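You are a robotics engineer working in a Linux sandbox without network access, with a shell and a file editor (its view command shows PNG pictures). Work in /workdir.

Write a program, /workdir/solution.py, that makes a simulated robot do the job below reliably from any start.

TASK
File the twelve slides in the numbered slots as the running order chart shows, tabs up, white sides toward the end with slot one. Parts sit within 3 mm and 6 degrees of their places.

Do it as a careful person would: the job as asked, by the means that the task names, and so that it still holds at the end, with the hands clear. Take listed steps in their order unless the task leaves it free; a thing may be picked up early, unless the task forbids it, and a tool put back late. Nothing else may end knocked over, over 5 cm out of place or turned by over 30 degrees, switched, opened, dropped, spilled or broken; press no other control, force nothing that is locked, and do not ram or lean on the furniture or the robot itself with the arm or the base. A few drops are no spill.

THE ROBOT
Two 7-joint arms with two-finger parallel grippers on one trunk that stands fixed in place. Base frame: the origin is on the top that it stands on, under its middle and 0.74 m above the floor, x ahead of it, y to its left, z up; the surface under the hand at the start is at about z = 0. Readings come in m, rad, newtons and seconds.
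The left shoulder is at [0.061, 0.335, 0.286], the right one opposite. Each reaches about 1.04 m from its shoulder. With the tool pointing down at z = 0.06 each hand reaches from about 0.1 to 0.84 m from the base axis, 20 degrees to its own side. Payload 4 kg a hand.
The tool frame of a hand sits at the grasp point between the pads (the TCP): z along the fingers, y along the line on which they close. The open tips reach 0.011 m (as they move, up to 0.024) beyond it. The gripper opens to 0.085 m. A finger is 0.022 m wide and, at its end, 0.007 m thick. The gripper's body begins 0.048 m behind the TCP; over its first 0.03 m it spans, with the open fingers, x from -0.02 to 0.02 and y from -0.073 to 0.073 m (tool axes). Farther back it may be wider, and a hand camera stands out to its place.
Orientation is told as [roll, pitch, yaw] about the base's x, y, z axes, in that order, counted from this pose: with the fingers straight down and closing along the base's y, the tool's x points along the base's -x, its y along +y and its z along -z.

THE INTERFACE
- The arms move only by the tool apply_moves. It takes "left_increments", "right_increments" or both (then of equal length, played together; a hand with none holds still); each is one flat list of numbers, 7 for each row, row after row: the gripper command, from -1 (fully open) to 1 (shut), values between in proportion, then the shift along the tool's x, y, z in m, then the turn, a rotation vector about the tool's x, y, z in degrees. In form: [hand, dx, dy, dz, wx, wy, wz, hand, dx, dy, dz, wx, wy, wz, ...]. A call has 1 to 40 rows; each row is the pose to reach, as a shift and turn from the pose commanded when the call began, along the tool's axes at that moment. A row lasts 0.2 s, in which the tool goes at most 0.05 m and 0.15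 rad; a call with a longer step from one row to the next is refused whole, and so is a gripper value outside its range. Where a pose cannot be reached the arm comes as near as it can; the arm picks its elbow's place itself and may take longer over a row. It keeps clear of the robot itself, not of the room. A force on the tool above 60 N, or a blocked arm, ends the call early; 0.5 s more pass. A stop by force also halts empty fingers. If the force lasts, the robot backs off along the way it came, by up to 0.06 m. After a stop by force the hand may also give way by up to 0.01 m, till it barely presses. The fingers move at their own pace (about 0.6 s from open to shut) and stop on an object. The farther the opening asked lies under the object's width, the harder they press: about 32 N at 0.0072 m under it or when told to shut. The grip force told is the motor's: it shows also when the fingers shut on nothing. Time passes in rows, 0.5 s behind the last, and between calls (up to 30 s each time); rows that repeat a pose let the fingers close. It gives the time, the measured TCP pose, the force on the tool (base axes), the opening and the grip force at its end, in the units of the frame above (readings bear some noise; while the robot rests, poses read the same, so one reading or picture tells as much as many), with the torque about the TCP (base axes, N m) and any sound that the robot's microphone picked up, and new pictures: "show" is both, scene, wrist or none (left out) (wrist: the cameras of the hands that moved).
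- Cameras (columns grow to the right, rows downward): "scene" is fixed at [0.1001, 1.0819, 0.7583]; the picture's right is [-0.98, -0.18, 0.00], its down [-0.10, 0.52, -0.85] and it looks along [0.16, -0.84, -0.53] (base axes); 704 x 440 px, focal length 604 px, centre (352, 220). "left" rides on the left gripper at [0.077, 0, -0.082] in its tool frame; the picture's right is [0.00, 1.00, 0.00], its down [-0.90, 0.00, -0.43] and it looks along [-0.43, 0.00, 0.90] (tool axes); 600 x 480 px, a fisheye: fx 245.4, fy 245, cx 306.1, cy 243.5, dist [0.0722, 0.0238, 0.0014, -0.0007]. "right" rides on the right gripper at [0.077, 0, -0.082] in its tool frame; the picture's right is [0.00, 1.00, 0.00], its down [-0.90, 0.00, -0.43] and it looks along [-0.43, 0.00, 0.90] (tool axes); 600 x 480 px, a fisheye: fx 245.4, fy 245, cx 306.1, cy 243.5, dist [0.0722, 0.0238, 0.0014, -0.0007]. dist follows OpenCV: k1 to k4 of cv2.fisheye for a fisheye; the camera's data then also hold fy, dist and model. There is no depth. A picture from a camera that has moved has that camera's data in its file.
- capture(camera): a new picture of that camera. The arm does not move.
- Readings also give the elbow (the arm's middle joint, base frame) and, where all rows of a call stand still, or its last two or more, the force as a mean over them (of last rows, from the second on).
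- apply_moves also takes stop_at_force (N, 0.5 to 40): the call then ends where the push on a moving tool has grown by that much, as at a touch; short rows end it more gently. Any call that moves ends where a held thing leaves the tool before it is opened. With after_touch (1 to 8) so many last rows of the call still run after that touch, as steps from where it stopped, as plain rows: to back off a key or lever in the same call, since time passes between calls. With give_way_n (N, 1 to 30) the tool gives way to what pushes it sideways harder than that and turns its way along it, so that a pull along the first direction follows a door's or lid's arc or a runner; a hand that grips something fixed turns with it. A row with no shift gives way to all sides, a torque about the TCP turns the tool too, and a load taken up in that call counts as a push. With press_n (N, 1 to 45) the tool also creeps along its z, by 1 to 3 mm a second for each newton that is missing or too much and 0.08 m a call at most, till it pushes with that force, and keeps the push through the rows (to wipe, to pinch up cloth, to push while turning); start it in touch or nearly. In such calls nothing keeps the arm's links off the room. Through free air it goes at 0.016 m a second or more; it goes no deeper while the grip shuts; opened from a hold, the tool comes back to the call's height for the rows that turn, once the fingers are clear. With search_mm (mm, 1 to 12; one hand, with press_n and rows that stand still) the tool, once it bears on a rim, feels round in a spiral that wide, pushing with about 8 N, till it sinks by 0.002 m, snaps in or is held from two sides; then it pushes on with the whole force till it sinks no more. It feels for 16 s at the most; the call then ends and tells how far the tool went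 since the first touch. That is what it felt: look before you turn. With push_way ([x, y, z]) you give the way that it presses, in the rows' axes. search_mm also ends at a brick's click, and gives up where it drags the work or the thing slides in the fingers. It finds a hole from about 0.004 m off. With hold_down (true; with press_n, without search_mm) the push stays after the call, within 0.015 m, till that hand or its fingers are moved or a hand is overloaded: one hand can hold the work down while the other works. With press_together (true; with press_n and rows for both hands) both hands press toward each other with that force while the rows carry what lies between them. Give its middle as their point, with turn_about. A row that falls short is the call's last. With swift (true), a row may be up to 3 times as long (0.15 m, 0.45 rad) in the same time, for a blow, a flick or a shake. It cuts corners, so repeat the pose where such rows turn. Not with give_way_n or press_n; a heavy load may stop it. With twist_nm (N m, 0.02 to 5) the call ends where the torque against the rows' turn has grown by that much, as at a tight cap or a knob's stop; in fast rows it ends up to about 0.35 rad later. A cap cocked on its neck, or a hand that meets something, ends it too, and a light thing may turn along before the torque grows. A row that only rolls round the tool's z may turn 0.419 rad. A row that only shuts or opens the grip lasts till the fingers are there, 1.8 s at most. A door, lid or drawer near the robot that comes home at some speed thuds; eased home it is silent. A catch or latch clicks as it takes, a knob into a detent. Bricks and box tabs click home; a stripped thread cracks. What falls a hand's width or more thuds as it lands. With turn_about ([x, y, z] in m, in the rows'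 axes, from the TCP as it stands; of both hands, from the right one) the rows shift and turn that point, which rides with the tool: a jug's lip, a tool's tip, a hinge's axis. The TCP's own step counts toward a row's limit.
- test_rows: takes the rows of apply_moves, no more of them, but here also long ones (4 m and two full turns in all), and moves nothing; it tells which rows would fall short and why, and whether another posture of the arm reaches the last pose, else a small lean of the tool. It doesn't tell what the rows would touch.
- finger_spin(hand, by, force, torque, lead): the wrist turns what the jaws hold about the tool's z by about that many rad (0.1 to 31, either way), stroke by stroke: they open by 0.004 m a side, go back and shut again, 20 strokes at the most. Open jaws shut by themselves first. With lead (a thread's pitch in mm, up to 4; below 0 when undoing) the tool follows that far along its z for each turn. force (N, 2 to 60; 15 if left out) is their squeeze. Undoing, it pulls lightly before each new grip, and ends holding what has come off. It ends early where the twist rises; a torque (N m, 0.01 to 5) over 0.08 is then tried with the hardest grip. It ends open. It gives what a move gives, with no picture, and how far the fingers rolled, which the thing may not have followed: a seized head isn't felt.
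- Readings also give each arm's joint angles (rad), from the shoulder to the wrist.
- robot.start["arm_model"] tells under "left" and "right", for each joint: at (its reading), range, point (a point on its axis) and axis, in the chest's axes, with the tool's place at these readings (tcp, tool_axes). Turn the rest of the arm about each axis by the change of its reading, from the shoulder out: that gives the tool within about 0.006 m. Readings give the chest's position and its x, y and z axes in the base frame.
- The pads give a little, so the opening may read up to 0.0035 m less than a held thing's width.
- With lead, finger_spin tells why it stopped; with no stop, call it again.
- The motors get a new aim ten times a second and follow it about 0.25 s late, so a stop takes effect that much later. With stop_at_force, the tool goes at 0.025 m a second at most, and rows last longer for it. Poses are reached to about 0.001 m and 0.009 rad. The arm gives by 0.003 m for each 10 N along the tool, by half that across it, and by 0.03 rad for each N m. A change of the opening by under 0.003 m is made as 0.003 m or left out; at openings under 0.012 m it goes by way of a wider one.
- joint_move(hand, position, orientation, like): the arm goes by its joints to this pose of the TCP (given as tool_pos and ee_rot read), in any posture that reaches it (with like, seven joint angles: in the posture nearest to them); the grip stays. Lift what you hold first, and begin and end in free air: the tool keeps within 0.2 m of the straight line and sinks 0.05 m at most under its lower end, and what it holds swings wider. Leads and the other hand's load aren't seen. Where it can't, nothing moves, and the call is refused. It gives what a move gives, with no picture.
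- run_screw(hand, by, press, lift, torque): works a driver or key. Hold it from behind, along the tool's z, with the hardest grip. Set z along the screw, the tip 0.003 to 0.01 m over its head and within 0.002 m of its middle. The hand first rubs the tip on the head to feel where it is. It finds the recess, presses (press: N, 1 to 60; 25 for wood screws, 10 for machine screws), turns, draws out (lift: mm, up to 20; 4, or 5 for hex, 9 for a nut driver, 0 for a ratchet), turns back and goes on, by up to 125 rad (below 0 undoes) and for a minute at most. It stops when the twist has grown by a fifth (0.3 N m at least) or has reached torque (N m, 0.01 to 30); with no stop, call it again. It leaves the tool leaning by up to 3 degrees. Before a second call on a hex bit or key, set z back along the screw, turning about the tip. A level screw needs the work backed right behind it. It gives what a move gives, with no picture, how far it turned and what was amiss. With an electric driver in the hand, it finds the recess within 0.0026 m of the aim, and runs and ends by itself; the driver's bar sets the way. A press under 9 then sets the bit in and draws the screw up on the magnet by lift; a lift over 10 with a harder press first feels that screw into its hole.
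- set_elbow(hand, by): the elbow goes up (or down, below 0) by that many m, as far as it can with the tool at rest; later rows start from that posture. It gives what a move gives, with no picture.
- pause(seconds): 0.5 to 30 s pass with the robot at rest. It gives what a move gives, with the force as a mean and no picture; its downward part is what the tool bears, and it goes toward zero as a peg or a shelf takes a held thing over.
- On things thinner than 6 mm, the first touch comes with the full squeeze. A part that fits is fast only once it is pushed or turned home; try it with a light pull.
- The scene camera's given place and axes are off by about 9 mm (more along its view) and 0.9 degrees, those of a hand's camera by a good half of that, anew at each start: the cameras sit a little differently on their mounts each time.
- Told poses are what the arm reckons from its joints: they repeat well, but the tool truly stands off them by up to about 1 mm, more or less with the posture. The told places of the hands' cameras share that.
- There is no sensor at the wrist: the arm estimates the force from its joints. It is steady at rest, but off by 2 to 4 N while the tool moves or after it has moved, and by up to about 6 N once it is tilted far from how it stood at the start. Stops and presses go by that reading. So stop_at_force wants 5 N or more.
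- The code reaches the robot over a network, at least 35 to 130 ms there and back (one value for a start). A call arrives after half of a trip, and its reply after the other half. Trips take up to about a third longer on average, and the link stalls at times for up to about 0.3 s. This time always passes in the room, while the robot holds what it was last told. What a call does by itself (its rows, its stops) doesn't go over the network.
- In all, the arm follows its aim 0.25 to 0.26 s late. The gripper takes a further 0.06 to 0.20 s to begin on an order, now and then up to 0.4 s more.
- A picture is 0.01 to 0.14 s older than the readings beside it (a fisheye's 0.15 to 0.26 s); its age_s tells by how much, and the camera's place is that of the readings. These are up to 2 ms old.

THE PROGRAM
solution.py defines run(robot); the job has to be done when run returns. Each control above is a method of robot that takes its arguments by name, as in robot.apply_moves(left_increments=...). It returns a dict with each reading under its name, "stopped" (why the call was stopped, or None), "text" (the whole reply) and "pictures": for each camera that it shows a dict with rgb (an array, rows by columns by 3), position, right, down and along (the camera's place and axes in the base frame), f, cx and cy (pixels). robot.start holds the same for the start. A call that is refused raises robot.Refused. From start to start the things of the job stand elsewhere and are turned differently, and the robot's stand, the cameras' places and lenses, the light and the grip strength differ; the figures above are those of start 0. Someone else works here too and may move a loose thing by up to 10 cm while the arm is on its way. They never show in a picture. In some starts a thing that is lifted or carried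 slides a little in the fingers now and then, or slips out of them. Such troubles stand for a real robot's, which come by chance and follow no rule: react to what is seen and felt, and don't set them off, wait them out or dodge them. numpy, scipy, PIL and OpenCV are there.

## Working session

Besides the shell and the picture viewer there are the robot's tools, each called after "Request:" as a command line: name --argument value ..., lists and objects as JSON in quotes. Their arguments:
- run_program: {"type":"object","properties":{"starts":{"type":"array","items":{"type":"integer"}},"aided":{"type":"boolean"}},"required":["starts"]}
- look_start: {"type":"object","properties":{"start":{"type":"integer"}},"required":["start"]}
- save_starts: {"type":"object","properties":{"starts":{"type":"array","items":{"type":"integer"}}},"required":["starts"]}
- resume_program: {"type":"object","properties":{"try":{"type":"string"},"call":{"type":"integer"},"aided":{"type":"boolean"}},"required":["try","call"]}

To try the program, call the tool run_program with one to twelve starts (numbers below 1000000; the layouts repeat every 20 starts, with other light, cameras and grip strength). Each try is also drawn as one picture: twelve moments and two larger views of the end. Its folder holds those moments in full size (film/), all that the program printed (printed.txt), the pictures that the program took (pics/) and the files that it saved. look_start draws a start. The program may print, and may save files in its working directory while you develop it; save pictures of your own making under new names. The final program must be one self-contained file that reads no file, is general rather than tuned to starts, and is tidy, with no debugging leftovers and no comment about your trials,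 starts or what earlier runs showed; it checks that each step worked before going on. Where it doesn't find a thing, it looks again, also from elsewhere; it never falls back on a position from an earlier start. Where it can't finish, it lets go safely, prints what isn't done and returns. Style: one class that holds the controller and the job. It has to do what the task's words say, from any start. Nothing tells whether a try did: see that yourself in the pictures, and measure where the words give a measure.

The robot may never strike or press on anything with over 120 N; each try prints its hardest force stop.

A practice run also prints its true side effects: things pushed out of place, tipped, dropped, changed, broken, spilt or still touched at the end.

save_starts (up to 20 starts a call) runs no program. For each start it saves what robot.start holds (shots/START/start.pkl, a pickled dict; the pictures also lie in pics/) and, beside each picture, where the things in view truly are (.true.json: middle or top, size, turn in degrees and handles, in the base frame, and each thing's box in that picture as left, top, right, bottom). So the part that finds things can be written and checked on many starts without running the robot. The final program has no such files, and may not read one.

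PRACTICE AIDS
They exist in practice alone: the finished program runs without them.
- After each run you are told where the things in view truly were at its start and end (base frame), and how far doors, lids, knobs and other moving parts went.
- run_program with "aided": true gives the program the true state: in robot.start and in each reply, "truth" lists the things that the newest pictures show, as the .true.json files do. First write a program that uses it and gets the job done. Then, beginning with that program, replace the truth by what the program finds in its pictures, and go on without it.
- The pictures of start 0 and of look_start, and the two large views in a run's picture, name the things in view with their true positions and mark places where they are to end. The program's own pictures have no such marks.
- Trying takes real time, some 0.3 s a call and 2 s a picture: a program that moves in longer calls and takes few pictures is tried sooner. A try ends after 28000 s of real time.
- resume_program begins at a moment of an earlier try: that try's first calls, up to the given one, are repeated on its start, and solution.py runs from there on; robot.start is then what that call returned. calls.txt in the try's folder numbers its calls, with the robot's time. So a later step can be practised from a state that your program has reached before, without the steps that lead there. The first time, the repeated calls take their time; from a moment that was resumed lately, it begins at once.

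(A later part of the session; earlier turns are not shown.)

```bash
cd /workdir/dev; cat p2_ctl.py
```

```text
# ---------------------------------------------------------------- the robot and the job

class SlideFiler:
    """The controller of both arms, and the job."""

    def __init__(self, robot):
        self.robot = robot
        self.reading = robot.start
        self.opening = {hand: FULL_OPENING for hand in HANDS}
        self.mount = {hand: np.eye(4) for hand in HANDS}    # the error of each camera's told place
        self.white = {hand: np.ones(3) for hand in HANDS}   # the colour of white paper to each camera
        self.arms = {hand: self.arm_geometry(hand) for hand in HANDS}
        self.body = MAST + [box(arm.shoulder * [1, 1, 0] - [0.05, 0.05, 0], arm.shoulder + [0.05, 0.05, 0.07])
                            for arm in self.arms.values()]
        self.aimed = {hand: self.tool(hand) for hand in HANDS}      # the tool's pose less the servo's scatter
        self.parked = set()
        self.things, self.racks, self.slides = [], [], []
        self.file = self.chart = self.held = self.clutter = None

    def arm_geometry(self, hand):
        model = self.robot.start["arm_model"][hand]
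        chest = np.array(self.robot.start["chest position"])
        points = np.array(model["point"]) + chest
        picture = self.robot.start["pictures"][hand]
        return Record(shoulder=np.r_[points[0, :2], points[1, 2]], side=np.sign(points[0, 1]),
                      hand_length=norm(points[5] - chest - model["tcp"]),
                      first_sense=np.sign(model["axis"][0][2]), last_sense=np.sign(model["axis"][6][2]),
                      posture=np.array(model["at"]), camera=inv(self.tool(hand)) @ self.told_camera(picture))

    # ------------------------------------------------------------ moving

    def tool(self, hand):
        pose = shift(*self.reading[hand + "_tool_pos"])
        pose[:3, :3] = Rotation.from_euler("xyz", self.reading[hand + "_ee_rot"]).as_matrix()
        return pose @ POINT_DOWN

    def rows(self, hand, poses):
        start, grip = self.aimed[hand], 1 - 2 * self.opening[hand] / FULL_OPENING
        steps = [step_between(start, pose) for pose in poses]
        for last, step in zip(steps, steps[1:]):
            if norm(step[3:] - last[3:]) > np.pi:       # count on past half a turn
                step[3:] *= 1 - 2 * np.pi / norm(step[3:])
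        return {hand + "_increments": [float(v) for s in steps for v in (grip, *s[:3], *np.degrees(s[3:]))]}

    def play(self, hand, poses, **options):
        """Go through the poses, one to a row; false if the move was stopped."""
        self.parked.discard(hand)
        while poses:
            poses = self.line(self.aimed[hand], poses[0], 0.048) + poses[1:]
            self.reading = self.robot.apply_moves(**self.rows(hand, poses[:40]), **options)
            self.aimed[hand], last = self.tool(hand), poses[:40][-1]
            if self.reading["stopped"]:
                return False
            if self.at(hand, last, 0.002, 0.015):
                self.aimed[hand] = last @ nudge(0.25 * step_between(last, self.tool(hand)))
            poses = poses[40:]
        return True

    @staticmethod
    def line(start, end, pace):
        step = step_between(start, end)
        count = int(max(norm(step[:3]) / pace, norm(step[3:]) / 0.145)) + 1
        return [start @ nudge(step * k / count) for k in range(1, count + 1)]

    def at(self, hand, pose, distance=0.005, angle=0.03):
        step = step_between(self.tool(hand), pose)
        return norm(step[:3]) < distance and norm(step[3:]) < angle

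    def slide_to(self, hand, pose, pace=0.02):
        return self.play(hand, self.line(self.aimed[hand], pose, pace) + [pose])

    def lift(self, hand, height, pace=0.02):
        return height <= 0 or self.slide_to(hand, shift(z=height) @ self.aimed[hand], pace)

    def feel_to(self, hand, pose, pace=0.004):
        """Move slowly in a line; false if the hand touched something on the way."""
        return self.play(hand, self.line(self.aimed[hand], pose, pace), stop_at_force=TOUCH_FORCE)

    def set_fingers(self, hand, opening):
        self.opening[hand] = opening
        self.play(hand, [self.aimed[hand]] * 3)

    def polar(self, hand, pose):
        """A tool pose as the wrist's radius and bearing, the height, the swivel and two leans."""
        arm = self.arms[hand]
        wrist = apply(pose, -arm.hand_length * Z) - arm.shoulder
        bearing = np.arctan2(wrist[1], wrist[0])
        level = pose @ POINT_DOWN
        pitch, roll = -np.arcsin(level[2, 0]), np.arctan2(level[2, 1], level[2, 2])
        return np.array([norm(wrist[:2]), bearing, pose[2, 3], wrap(heading(level) - bearing - np.pi), pitch, roll])

    def from_polar(self, hand, values):
        radius, bearing, height, swivel, pitch, roll = values
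        arm = self.arms[hand]
        pose = turn(Z, swivel + bearing + np.pi) @ turn(Y, pitch) @ turn(X, roll) @ POINT_DOWN
        pose[:3, 3] = arm.shoulder + radius * np.array([np.cos(bearing), np.sin(bearing), 0])
        pose[:3, 3] += arm.hand_length * pose[:3, 2]
        pose[2, 3] = height
        return pose

    def stretch(self, hand, pose):
        arm = self.arms[hand]
        return norm(apply(pose, -arm.hand_length * Z) - arm.shoulder)

    def room(self, hand, poses, spheres):
        """How far the spheres, given in the tool frame, keep from everything known."""
        shoulder = self.arms[hand].shoulder
        boxes = self.bulk() + [box(shoulder - [0.05, 0.05, 0], shoulder + [0.04, 0.05, 0.4]), TABLE]
        return np.min(clearance(np.array([apply(pose, spheres[:, :3]) for pose in poses]), boxes) - spheres[:, 3])

    def bulk(self):
        return self.solids() + (carried(self.chart.pose, CHART_STAND) if self.chart else [])

    def solids(self, without=None, moved=None, pose=None):
        """The things and the slides in them as close boxes, with the thing `moved` put at pose."""
        boxes = list(self.body)
        for thing in self.things + ([moved] if moved and not any(moved is t for t in self.things) else []):
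            place = pose if thing is moved else thing.pose
            boxes += carried(place, thing.model.solids)
            for slot, slide in thing.content.items():
                if slide is not without:
                    boxes += carried(place @ thing.model.slots[slot], [SLIDE_BOX])
        return boxes

    def finger_room(self, pose, slide, width=2 * SLIDE_HALF):
        """How far the fingers, open round the slide or shut on it, keep from everything else."""
        return clearance(apply(pose, finger_points(width)), self.solids(slide) + [TABLE]).min()

    def over_clutter(self, pose):
        """Whether a low part of the hand is above something on the table that is not known."""
        centres, radii = apply(pose, HAND_SPHERES[:, :3]), HAND_SPHERES[:, 3]
        low = centres[:, 2] - radii < 0.11
        return bool((norm(centres[low, None, :2] - self.clutter[:, :2], axis=2) < radii[low, None]).any())

    def attainable(self, hand, pose, margin=0.008):
        """Whether the arm can take the pose, with all but the fingers clear of everything."""
        _, bearing, _, swivel, _, _ = self.polar(hand, pose)
        return (WRIST_RANGE[0] < self.stretch(hand, pose) < WRIST_RANGE[1] and abs(swivel) < MAX_SWIVEL
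                and abs(bearing) < rad(125) and self.room(hand, [pose], HAND_SPHERES) > margin)

    def strain(self, hand, pose):
        """A cost that grows as the pose nears the limits of the arm, or an obstacle."""
        _, bearing, _, swivel, _, _ = self.polar(hand, pose)
        inward = -pose[0, 2] * np.cos(bearing) - pose[1, 2] * np.sin(bearing)
        return (max(abs(swivel) - rad(120), 0) / rad(15) + max(inward - 0.45, 0) / 0.1
                + max(abs(self.stretch(hand, pose) - np.mean(WRIST_RANGE)) - 0.19, 0) / 0.015
                + max(0.025 - self.room(hand, [pose], HAND_SPHERES), 0) / 0.01)

    def route(self, hand, start, end, load=None):
        """Poses that lead up from start, round the arm's base and down to end, or None.

        load is the pose in the tool frame of a slide that the hand carries.
        """
        spheres = [HAND_SPHERES, FINGER_SPHERES]
        if load is not None:
            spheres.append(np.c_[apply(load, SLIDE_SPHERES[:, :3]), SLIDE_SPHERES[:, 3]])
        spheres = np.vstack(spheres)
        for lift, (inward, upward) in product((0, -0.025, 0.05), ((0, 0), (0.06, 0.02), (0, 0.08), (-0.06, 0.04),
                                                                  (0.12, 0.1), (0, 0.2), (0.2, 0.2))):
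            tops = [shift(z=max(TRAVEL_HEIGHT + lift - pose[2, 3], 0)) @ pose for pose in (start, end)]
            a, b = (self.polar(hand, pose) for pose in tops)
            if self.at(hand, start):
                wound = self.arms[hand].last_sense * self.reading[hand + "_joint angles"][6]
                a[3] = wound + wrap(a[3] - wound)
            bulge = np.array([-inward, 0, upward, 0, 0, 0])
            coarse = [self.from_polar(hand, a + (b - a) * u + bulge * np.sin(np.pi * u))
                      for u in np.linspace(0, 1, 17)]
            stretches = [self.stretch(hand, pose) for pose in coarse[1:]]
            if min(stretches) < WRIST_RANGE[0] or max(stretches) > WRIST_RANGE[1] + 0.005:
                continue
            if self.room(hand, coarse[1:], spheres) < min(0.015, self.room(hand, tops, spheres) - 0.003):
                continue
            steps = np.array([step_between(p, q) for p, q in zip(coarse, coarse[1:])])
            count = int(16 * max(norm(steps[:, :3], axis=1).max() / 0.042, norm(steps[:, 3:], axis=1).max() / 0.135)) + 1
            swing = [self.from_polar(hand, a + (b - a) * u + bulge * np.sin(np.pi * u))
                     for u in np.linspace(0, 1, count + 1)[1:]]
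            return self.line(start, tops[0], 0.03) + swing + self.line(tops[1], end, 0.02)
        return None

    def rehearse(self, hand, poses):
        """Whether the arm, from its present posture, would follow all the poses."""
        picks = np.unique(np.linspace(0, len(poses) - 1, 40).round().astype(int))
        try:
            reply = self.robot.test_rows(**self.rows(hand, [poses[k] for k in picks]))
        except self.robot.Refused:
            return False
        return "short" not in reply["text"]

    def can_follow(self, hand, pose, load=None, onward=None):
        """Whether the arm can go to the pose, and carry the load from there to the pose onward."""
        there = self.route(hand, self.tool(hand), pose, load if onward is None else None)
        across = [] if onward is None else self.route(hand, pose, onward, load)
        return there is not None and across is not None and self.rehearse(hand, there + across)

    def travel(self, hand, pose):
        """Take the hand through free air to the pose; true if it got there."""
        load = self.held.pose if self.held and self.held.hand == hand else None
        path = self.route(hand, self.tool(hand), pose, load)
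        return path is not None and self.play(hand, path + [pose]) and self.at(hand, pose)

    def park(self, hand):
        """Take a hand out to its own side, and untwist its arm there if need be."""
        if hand in self.parked:
            return
        arm = self.arms[hand]
        bearing = arm.side * rad(65)
        pose = self.from_polar(hand, [0.40, bearing, 0.26, 0, 0, 0])
        arrived = self.travel(hand, pose)
        joints = self.reading[hand + "_joint angles"]
        if not arrived or joints[1] < 0 or max(abs(joints[2]), abs(joints[4])) > 1.5:
            self.lift(hand, 0.25 - self.tool(hand)[2, 3])
            like = [arm.first_sense * bearing, 0.3, -0.2, 1.7, 0.05, 1.2, 0.0]
            angles = Rotation.from_matrix((pose @ POINT_DOWN)[:3, :3]).as_euler("xyz")
            try:
                self.reading = self.robot.joint_move(hand=hand, position=pose[:3, 3].tolist(),
                                                     orientation=angles.tolist(), like=like)
                self.aimed[hand] = self.tool(hand)
            except self.robot.Refused:
                print(f"The {hand} arm could not be parked.")
        self.parked.add(hand)

    def call_up(self, hand):
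        """Leave the table to one hand."""
        self.park(HANDS[1 - HANDS.index(hand)])

    # ------------------------------------------------------------ seeing

    @staticmethod
    def told_camera(picture):
        pose = shift(*picture["position"])
        pose[:3, :3] = Rotation.from_matrix(np.array([picture[k] for k in ("right", "down", "along")]).T).as_matrix()
        return pose

    def look(self, hand, picture=None):
        picture = picture or self.robot.capture(camera=hand)["pictures"][hand]
        tool, told = self.tool(hand), self.told_camera(picture)
        return Record(hand=hand, tool=tool, told=told, camera=told @ self.mount[hand], white=self.white[hand],
                      image=cv2.GaussianBlur(np.asarray(picture["rgb"], np.float32), (0, 0), 0.6),
                      focal=np.array([picture["f"], picture["fy"]]), distortion=np.array(picture["dist"]),
                      centre=np.array([picture["cx"], picture["cy"]]),
                      boxes=carried(tool, gripper_boxes(self.reading[hand + "_finger_gap"])))

    def blockers(self, view, moved=None, pose=None, without=None):
        """The boxes that can hide something in a view, with the thing `moved` put at pose."""
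        boxes = self.solids(without, moved, pose)
        if self.held and self.held.hand == view.hand and self.held.slide is not without:
            boxes += carried(view.tool @ self.held.pose, [SLIDE_BOX])
        return boxes

    def fit(self, view, thing, ranges, pose=None):
        """Fit a thing to a view near the given pose, or near where it was last seen."""
        return fit_pose(view, thing.model, thing.pose if pose is None else pose,
                        lambda p: self.blockers(view, thing, p), **ranges)

    def find(self, views, thing, area, accept=lambda pose: True):
        """Search the views for a thing; true if it was found, which sets its pose."""
        others = [t for t in self.things if t is not thing]
        boxes = self.body + [b for t in others for b in carried(t.pose, t.model.solids)]
        fits = [self.fit(view, thing, LOOSE, pose)
                for pose in filter(accept, coarse_poses(views, thing.model, area, boxes, 5))
                if all(norm(pose[:2, 3] - t.pose[:2, 3]) > 0.07 for t in others)
                for view in sorted(views, key=lambda v: norm(v.camera[:2, 3] - pose[:2, 3]))[:2]]
        fits = [fit for fit in fits if fit.share > 0.6 and (fit.support > 0.4 or fit.pinned > 0.9)]
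        if not fits:
            return False
        best = max(fits, key=lambda fit: 2 * fit.share + fit.support + fit.pinned)
        thing.pose = on_table(best.pose)
        return True

    def viewpoints(self, hand, target, offset, yaw):
        """Tool poses that show the target, best first, with the camera near target + offset."""
        arm = self.arms[hand]
        outward = (target - arm.shoulder) * [1, 1, 0]
        outward /= norm(outward)
        options = product((0, 0.04, 0.08, 0.14), (0, 0.04, -0.04, 0.09, -0.09, -0.18), (0, 25, -25, 50, -50, 90, -90),
                          (10, 25, -5, -20, -35), (0, 15, -15, 30, -30))
        for up, out, spin, pitch, roll in sorted(options, key=lambda o: 12 * o[0] + 14 * abs(o[1]) + abs(o[2]) / 50
                                                 + abs(o[3] - 10) / 40 + abs(o[4]) / 40):
            pose = turn(Z, yaw + rad(spin)) @ turn(Y, rad(pitch)) @ turn(X, rad(roll)) @ POINT_DOWN
            pose[:3, 3] = target + offset + up * Z + out * outward - apply(pose, arm.camera[:3, 3])
            across, down, ahead = apply(inv(pose @ arm.camera), target)
            if (abs(across) < 0.45 * ahead and -0.5 * ahead < down < 0.02 * ahead and pose[2, 3] > 0.115
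                    and abs(self.polar(hand, pose)[3]) < rad(140) and self.stretch(hand, pose) > 0.29
                    and self.attainable(hand, pose, 0.025)
                    and self.room(hand, [pose], FINGER_SPHERES + [0, 0, 0.04 * bool(self.held), 0]) > 0.02):
                yield pose

    def view_of(self, hand, target, offset, yaw):
        """Go and take a picture of the target; None if the hand has no way to see it."""
        for _, pose in zip(range(5), self.viewpoints(hand, np.array(target), np.array(offset), yaw)):
            path = self.route(hand, self.tool(hand), pose, self.held and self.held.pose)
            if path and self.rehearse(hand, path):
                self.play(hand, path + [pose])
                return self.look(hand)
        return None

    def nearest_hands(self, point):
        """The hands, the one first for which the point lies better."""
        return sorted(HANDS, key=lambda hand: abs(norm((point - self.arms[hand].shoulder)[:2]) - 0.36))

    def outward_yaw(self, hand, point):
        """The tool's yaw that has the last joint in the middle of its range over the point."""
        away = point - self.arms[hand].shoulder
        return np.arctan2(away[1], away[0]) + np.pi

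    def relocate(self, thing, hand):
        """Find a thing again that may no longer be where it was, looking from more than one side."""
        x, y = thing.pose[:2, 3]
        facing = heading(thing.pose)
        for height, spin, radius in ((0.28, 0, 0.15), (0.36, 1.2, 0.2), (0.36, -1.2, 0.3)):
            target = np.array([x, y, 0.03])
            view = self.view_of(hand, target, height * Z, self.outward_yaw(hand, target) + spin)
            if view and self.find([view], thing, (x - radius, x + radius, y - radius, y + radius),
                                  lambda pose: thing is self.file or abs(wrap(heading(pose) - facing)) < np.pi / 2):
                return True
        return False

    # ------------------------------------------------------------ the survey

    def find_everything(self):
        """Find the chart, the racks and the file from high above the table."""
        views = [self.look(hand, self.robot.start["pictures"][hand]) for hand in HANDS]
        table = (0.0, 0.62, -0.6, 0.6)
        self.find_chart(views)
        for ahead, aside, spin in ((0.33, 0.22, 180), (0.36, 0.15, 90), (0.25, 0.38, 140)):
            for hand in HANDS:
                side = self.arms[hand].side
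                pose = shift(ahead, side * aside, 0.33) @ turn(Z, side * rad(spin)) @ turn(Y, rad(5)) @ POINT_DOWN
                if spin < 180:
                    self.call_up(hand)
                self.lift(hand, 0.3 - self.tool(hand)[2, 3])
                self.travel(hand, pose)
                views.append(self.look(hand))
            self.find_chart(views)
            while len(self.racks) < 2:
                rack = Record(model=RACK, pose=None, content={})
                for slot in range(len(RACK.slots)):
                    rack.content[slot] = Record(holder=rack, slot=slot, facing=np.eye(4), number=None)
                if not self.find(views[2:], rack, table):
                    break
                self.racks.append(rack)
                self.things.append(rack)
            file = Record(model=FILE, pose=None, content={})
            if self.file is None and self.find(views[2:], file, table):
                self.file = file
                self.things.append(file)
            if len(self.things) == 4:
                return self.find_clutter(views)
        raise RuntimeError("the chart, the two racks and the file were not all found")

    def find_chart(self, views):
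        chart = Record(model=CHART, pose=None, content={})
        if self.chart is None and self.find(views, chart, (0.25, 0.75, -0.45, 0.45)):
            self.chart = chart
            self.things.append(chart)

    def find_clutter(self, views):
        """Note the places, away from the known things, that no view shows as bare table."""
        points = grid(np.arange(-0.1, 0.8, 0.015), np.arange(-0.75, 0.75, 0.015), 0)
        bare = np.any([shows_table(view, points) for view in views], axis=0)
        self.clutter = points[~bare & (clearance(points, self.bulk()) > 0.04)]

    def study_rack(self, hand, rack):
        """Look at a rack from all round; the views calibrate the camera and show the slides."""
        side = self.arms[hand].side
        for _ in range(3):
            views = []
            for spin, offset in ((180, [0.10, 0, 0.19]), (180 + 80 * side, [0, 0.03 * side, 0.28]),
                                 (180 + 100 * side, [-0.10, 0.02 * side, 0.18]),
                                 (180 - 85 * side, [-0.10, -0.03 * side, 0.18]), (180 - 100 * side, [0.03, -0.03 * side, 0.15])):
                views += filter(None, [self.view_of(hand, apply(rack.pose, 0.03 * Z), rack.pose[:3, :3] @ offset,
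                                                    heading(rack.pose) + rad(spin))])
            ways = [(pose, [self.fit(view, rack, LOOSE, pose) for view in views])
                    for pose in (rack.pose, rack.pose @ turn(Z, np.pi))]
            rack.pose, fits = max(ways, key=lambda way: sum(fit.share for fit in way[1]))
            sightings = [(view, fit) for view, fit in zip(views, fits) if fit.share > 0.75]
            if self.calibrate(hand, rack, sightings):
                return [view for view, _ in sightings]
            if not self.relocate(rack, hand):
                break
        raise RuntimeError(f"the {hand} camera could not be calibrated")

    def calibrate(self, hand, thing, sightings):
        """Solve for the camera's mount and the thing's place, dropping the sightings that disagree."""
        def unpack(values):
            pose = thing.pose @ shift(*values[6:8]) @ turn(Z, values[8])
            cameras = [shift(*sway) @ view.told @ nudge(values[:6])
                       for sway, (view, _) in zip(values[9:].reshape(-1, 3), sightings)]
            return pose, cameras

        def residuals(values):
            pose, cameras = unpack(values)
            return np.concatenate([misfit(view, fit.matches, pose, camera)
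                                   for camera, (view, fit) in zip(cameras, sightings)])

        while len(sightings) >= 3:
            slack = np.r_[0.005, 0.005, 0.008, [0.012] * 3, 0.02, 0.02, 0.1, [0.0004] * 3 * len(sightings)]
            values = minimise(residuals, slack, 1.0)
            sways = abs(values[9:]).reshape(-1, 3).max(1)
            if np.median(abs(residuals(values))) < 0.35 and sways.max() < 0.002:
                thing.pose, cameras = unpack(values)
                self.mount[hand] = nudge(values[:6])
                for camera, (view, _) in zip(cameras, sightings):
                    view.camera = camera
                return True
            del sightings[sways.argmax()]
        return False
```

```bash
cd /workdir/dev; sed -n 1,290p p3_job.py
```

```text
    def study_slides(self, hand, rack, views):
        """Note the appearance of each slide in a rack, and which way its white side faces."""
        def sights_of(slide):
            paper = apply(rack.pose, [mark[:3] for mark in RACK.marks if mark[4] > 0])
            sights = [slide_appearance(view, self.blockers(view, without=slide), self.place(slide), paper)
                      for view in views]
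            return sorted(filter(None, sights), key=lambda seen: seen.size)

        for slide in rack.content.values():
            for offset in ([0.09, 0, 0.16], [0.12, 0, 0.2], [-0.1, 0, 0.16]):
                if any(seen.size > 22 for seen in sights_of(slide)):
                    break
                view = self.view_of(hand, self.place(slide)[:3, 3], rack.pose[:3, :3] @ offset, heading(rack.pose) + np.pi)
                if view and self.confirm(view, rack):
                    views.append(view)
            sights = sights_of(slide)
            if not sights:
                raise RuntimeError("a slide in a rack could not be seen")
            frames = {-1: 0.6, 1: 0.35} | {seen.side: seen.frame for seen in sights if seen.size > 15}
            slide.appearance, self.white[hand] = blend(sights), sights[-1].white
            slide.facing = turn(Z, np.pi * (frames[1] > frames[-1]))

    def read_chart(self):
        """The appearance of the chart's pictures in the running order."""
        sights = [[] for _ in CELLS]
        by_column = sorted(range(len(CELLS)), key=lambda k: CELLS[k][1])
        for attempt, k in product(range(4), by_column):
            if sights[k]:
                continue
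            target = apply(self.chart.pose @ BOARD, CELLS[k] * [0, 0.6, 0.85])
            hand = self.nearest_hands(target)[attempt // 3]
            self.call_up(hand)
            view = self.view_of(hand, target, self.chart.pose[:3, :3] @ [-0.16, 0, 0.2 + 0.03 * attempt],
                                heading(self.chart.pose) + self.arms[hand].side * rad(90))
            if view and self.confirm(view, self.chart):
                for seen, cell in zip(sights, CELLS):
                    seen += filter(None, [cell_appearance(view, [], self.chart.pose, cell)])
        if not all(sights):
            raise RuntimeError("the chart could not be read")
        return [blend(seen) for seen in sights]

    def survey(self):
        """Find the things, calibrate both cameras, and give each slide its number from the chart."""
        self.find_everything()
        self.racks.sort(key=lambda rack: -rack.pose[1, 3])
        for hand, rack in zip(HANDS, self.racks):
            self.call_up(hand)
            self.study_slides(hand, rack, self.study_rack(hand, rack))
        cells = self.read_chart()
        slides = [slide for rack in self.racks for slide in rack.content.values()]
        costs = np.array([[unlikeness(slide.appearance, cell) for slide in slides] for cell in cells])
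        self.slides = [slides[k] for k in linear_sum_assignment(costs)[1]]
        for number, slide in enumerate(self.slides):
            slide.number, slide.face, slide.lies, slide.failed = number, paint_face(cells[number]), None, []

    # ------------------------------------------------------------ slides and slots

    @staticmethod
    def place(spot):
        """The pose of a slide in its slot."""
        return spot.holder.pose @ spot.holder.model.slots[spot.slot] @ spot.facing

    def home(self, slide):
        return Record(holder=self.file, slot=slide.number, facing=np.eye(4))

    def filed(self, slide):
        return slide.holder is self.file and slide.slot == slide.number and slide.facing[0, 0] > 0

    def free_spots(self, file_slots):
        slots = list(product([self.file], file_slots)) + list(product(self.racks, range(len(RACK.slots))))
        return [Record(holder=holder, slot=slot, facing=turn(Z, spin))
                for spin in (0, np.pi) for holder, slot in slots if slot not in holder.content]

    def destinations(self, slide):
        """Where a slide may go: its own slot, else a free one from which it can be taken on."""
        yield self.home(slide)
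        for spot in self.free_spots((15, 13)):
            if self.grasps(slide, spot, self.home(slide)):
                yield spot

    @staticmethod
    def note_put(slide, spot):
        slide.holder, slide.slot, slide.facing = spot.holder, spot.slot, spot.facing
        spot.holder.content[spot.slot] = slide

    def note_loose(self, slide, pose):
        """Note that a slide is neither in a slot nor held, and was last at about this pose."""
        if slide.holder:
            del slide.holder.content[slide.slot]
        self.held, slide.holder, slide.lies = None, None, pose

    def track(self, view, thing):
        """Update a thing's place from a view; false if it doesn't show there.

        A few edges do to show that the thing is still there, but it takes more to move it.
        """
        unmoved = False
        for ranges in (STILL, CLOSE, LOOSE):
            fit = self.fit(view, thing, ranges)
            near = norm(fit.pose[:2, 3] - thing.pose[:2, 3]) < 0.002
            if fit.share > 0.85 and (near or fit.pinned > 0.75 and len(fit.matches.points) > 35):
                thing.pose = shift(z=fit.pose[2, 3]) @ on_table(fit.pose)
                return True
            unmoved |= near and fit.share > 0.7 and fit.pinned > 0.55
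        return unmoved

    def confirm(self, view, thing):
        """Track a thing, or else look for it elsewhere and return false."""
        if self.track(view, thing):
            return True
        print(f"The {thing.model.name} is not where it was; looking for it.")
        if not self.relocate(thing, view.hand):
            raise RuntimeError(f"the {thing.model.name} could not be found again")
        return False

    def gripping(self):
        return self.held and abs(self.reading[self.held.hand + "_finger_gap"] - self.held.width) < 0.005

    def measure_hold(self, view):
        """Update the slide's pose in the fingers from a view; false if it can't be made out.

        Its picture suggests how far it has slid down, and its edges tell where exactly it is. Until it
        has matched well, it may have been picked up another way up than it seemed.
        """
        def merit(fit):
            return fit.share + resemblance(view, boxes, slide.face, fit.pose)[0][0]

        def fits(pose):
            scores, _ = resemblance(view, boxes, slide.face, pose, np.c_[slips, 0 * slips])
            return [fit_pose(view, SLIDE[shows_white(view, pose)], pose @ shift(z=slip), lambda _: boxes, **IN_HAND)
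                    for slip in (0, slips[scores.argmax(), 2])]

        slide, slips = self.held.slide, grid(0, 0, np.arange(-0.016, 0.0045, 0.001))
        boxes = self.blockers(view, without=slide)
        expected, *turned = quarter_turns(view.tool @ self.held.pose)
        best = max(fits(expected), key=merit)
        self.held.sure |= merit(best) > 1.25
        if not self.held.sure:
            other = max((fit for pose in turned for fit in fits(pose)), key=merit)
            best = other if merit(other) > merit(best) + 0.15 else best
        if merit(best) < 0.9:
            return False
        sight = apply(inv(best.pose), view.camera[:3, 3])
        if abs(sight[0]) > 0.9 * norm(sight):       # face on, a small change of distance can't be told
            best.pose = best.pose @ shift(np.clip(step_between(best.pose, expected)[0], -0.002, 0.002))
        self.held.pose = inv(view.tool) @ best.pose
        return True

    def seated(self, view, slide):
        """A slide's pose in its slot, where it may lean, and how much the view looks like it there."""
        model = slide.holder.model
        steps = np.array([[(SLIDE_HALF - model.depth / 2) * lean, aside, 0, 0, lean, 0]
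                          for lean in np.arange(-9, 10) / 9 * model.play for aside in (-0.001, 0, 0.001)])
        scores, _ = resemblance(view, self.blockers(view, without=slide), slide.face, self.place(slide), steps)
        step = steps[np.argmax(scores + 0.1 * (steps[:, 4] == 0))]
        return Record(pose=self.place(slide) @ nudge(step * [1, 0, 1, 1, 1, 1]), score=scores.max())

    @staticmethod
    def release_height(holder, hold):
        """How far above its seat a slide is let go, so that the fingertips stay off the holder."""
        reach = SLIDE_HALF - apply(inv(hold), FINGERTIPS)[:, 2].min()
        return max(0.0015, reach - holder.model.headroom)

    def can_put(self, hand, slide, hold, spot, margin=0.0):
        """Whether a hand with this hold of the slide fits over the slot."""
        height = self.release_height(spot.holder, hold)
        put = shift(z=height) @ self.place(spot) @ inv(hold)
        return (height < 0.011 and abs(hold[1, 1]) > 0.988 and self.attainable(hand, put, 0.004)
                and self.attainable(hand, shift(z=HOVER) @ put) and self.finger_room(put, slide) > margin)

    def held_fits(self, spot):
        return self.can_put(self.held.hand, self.held.slide, self.held.pose, spot, -0.0008)

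    def grasps(self, slide, source, target):
        """The hands and grasps that can take a slide from one slot to the other, best first."""
        options = []
        for hand, white_side, lean in product(HANDS, (True, False), rad([0, 10, -10, 19, -19, 28, -28])):
            grasp = grasp_on_slide(white_side, lean, min(GRIP_REACH, source.holder.model.headroom))
            if all(self.can_put(hand, slide, inv(grasp), spot) for spot in (source, target)):
                eye = apply(grasp, self.arms[hand].camera[:3, 3])
                cost = abs(lean) / rad(8) + (hand in self.parked) + 0.3 * (not white_side)
                cost += max(0.35 - abs(eye[0]) / norm(eye), 0) / 0.07
                cost += sum(self.strain(hand, self.place(spot) @ grasp) for spot in (source, target))
                options.append((cost, hand, grasp))
        return [option[1:] for option in sorted(options, key=lambda option: option[0])]

    # ------------------------------------------------------------ filing

    def plan(self, slide):
        """A hand and grasp with which the arm follows the whole way to a destination."""
        for spot in self.destinations(slide):
            for hand, grasp in self.grasps(slide, slide, spot):
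                self.call_up(hand)
                if self.can_follow(hand, self.place(slide) @ grasp, inv(grasp), self.place(spot) @ grasp):
                    return hand, grasp
        raise RuntimeError(f"no way was found to take slide {slide.number + 1} to its slot")

    def grip(self, hand, slide, pose, width=2 * SLIDE_HALF):
        """Shut the fingers on the slide at this pose; true if they hold it."""
        opening = self.opening[hand]
        self.set_fingers(hand, HOLD_OPENING if width > HOLD_OPENING else 0.0)
        self.note_loose(slide, pose)
        self.held = Record(slide=slide, hand=hand, pose=inv(self.tool(hand)) @ pose, width=width, tries=0, sure=False)
        if not self.gripping():
            self.held = None
            self.set_fingers(hand, opening)
        return self.held is not None

    def fetch(self, slide, hand, grasp):
        """Take a slide out of its slot by its side edges."""
        def aim(height):
            return shift(z=height) @ seat @ grasp

        seat, depth = self.place(slide), slide.holder.model.depth
        self.opening[hand] = APPROACH_OPENING
        if not self.travel(hand, aim(HOVER)):
            return
        view = self.look(hand)
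        if not self.confirm(view, slide.holder):
            return
        seat = self.seated(view, slide).pose
        if not self.at(hand, aim(HOVER), 0.004):
            self.slide_to(hand, aim(HOVER))
        if not (self.feel_to(hand, aim(0.035), 0.005) and self.feel_to(hand, aim(0.022)) and self.feel_to(hand, aim(0))):
            self.note_loose(slide, seat)
        elif self.grip(hand, slide, seat):
            self.lift(hand, depth + 0.004, 0.005)
        self.lift(hand, 0.04)
        if self.gripping():
            self.measure_hold(self.look(hand))

    def deliver(self):
        """Put the held slide into the first destination that the arm can reach; failing that, lay it down."""
        hand, hold = self.held.hand, self.held.pose
        self.held.tries += 1
        for spot in self.destinations(self.held.slide) if self.held.tries < 5 else ():
            if self.held_fits(spot) and self.can_follow(hand, self.place(spot) @ inv(hold), hold):
                return self.insert(spot)
        if not self.lay_down():
            raise RuntimeError(f"slide {self.held.slide.number + 1} could not be taken to any slot")

    def insert(self, spot):
        """Lower the held slide into a slot by sight and feel, and let go once it is well in."""
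        def aim(height, aside=0.0):
            return self.place(spot) @ shift(*aside + height * Z) @ inv(self.held.pose)

        def sighted():
            view = self.look(hand)
            return self.gripping() and self.measure_hold(view) and self.held_fits(spot) and view

        hand, depth = self.held.hand, spot.holder.model.depth
        view = self.travel(hand, aim(HOVER)) and sighted()
        if not view or not self.confirm(view, spot.holder):
            return
        self.slide_to(hand, aim(HOVER - 0.004))
        for aside in OFFSETS[:1] + OFFSETS[5 * (self.held.tries - 1):][:5]:
            view = self.feel_to(hand, aim(depth + 0.007)) and sighted()
            if not view:
                break
            if not aside.any() and view.tool[2, 2] < -0.85:     # a leaning hand sees the holder edge on from here
                self.track(view, spot.holder)
            if self.feel_to(hand, aim(depth + 0.003, aside)):
                self.feel_to(hand, aim(self.release_height(spot.holder, self.held.pose), aside), 0.003)
            if self.gripping() and self.tool(hand)[2, 3] < aim(depth / 2)[2, 3]:
                return self.release(spot)
            self.lift(hand, 0.009, 0.005)
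        self.lift(hand, 0.025, 0.005)

    def release(self, spot):
        """Let go of a slide in a slot, rise, and see that it sits there."""
        hand, slide = self.held.hand, self.held.slide
        self.set_fingers(hand, RELEASE_OPENING)
        self.held = None
        self.note_put(slide, spot)
        self.lift(hand, 0.025, 0.005)
        self.lift(hand, HOVER - 0.025)
        view = self.look(hand)
        self.track(view, spot.holder)
        if self.seated(view, slide).score < 0.4:
            self.note_loose(slide, self.place(slide))

    # ------------------------------------------------------------ fallen slides

    def views_round(self, centre):
        """Views from above a point and then from rings round it, each with the point that it is aimed at."""
        first = self.outward_yaw(self.nearest_hands(centre)[0], centre)
        for radius, spins in ((0.06, [0]), (0.16, [135, -135, 45, -45]), (0.3, range(-160, 180, 45)), (0.13, [90, 0, -90])):
            for yaw in first + rad(spins):
                aside = min(radius, 0.16)
                target = centre + apply(turn(Z, yaw), [aside - radius, 0, 0])
```

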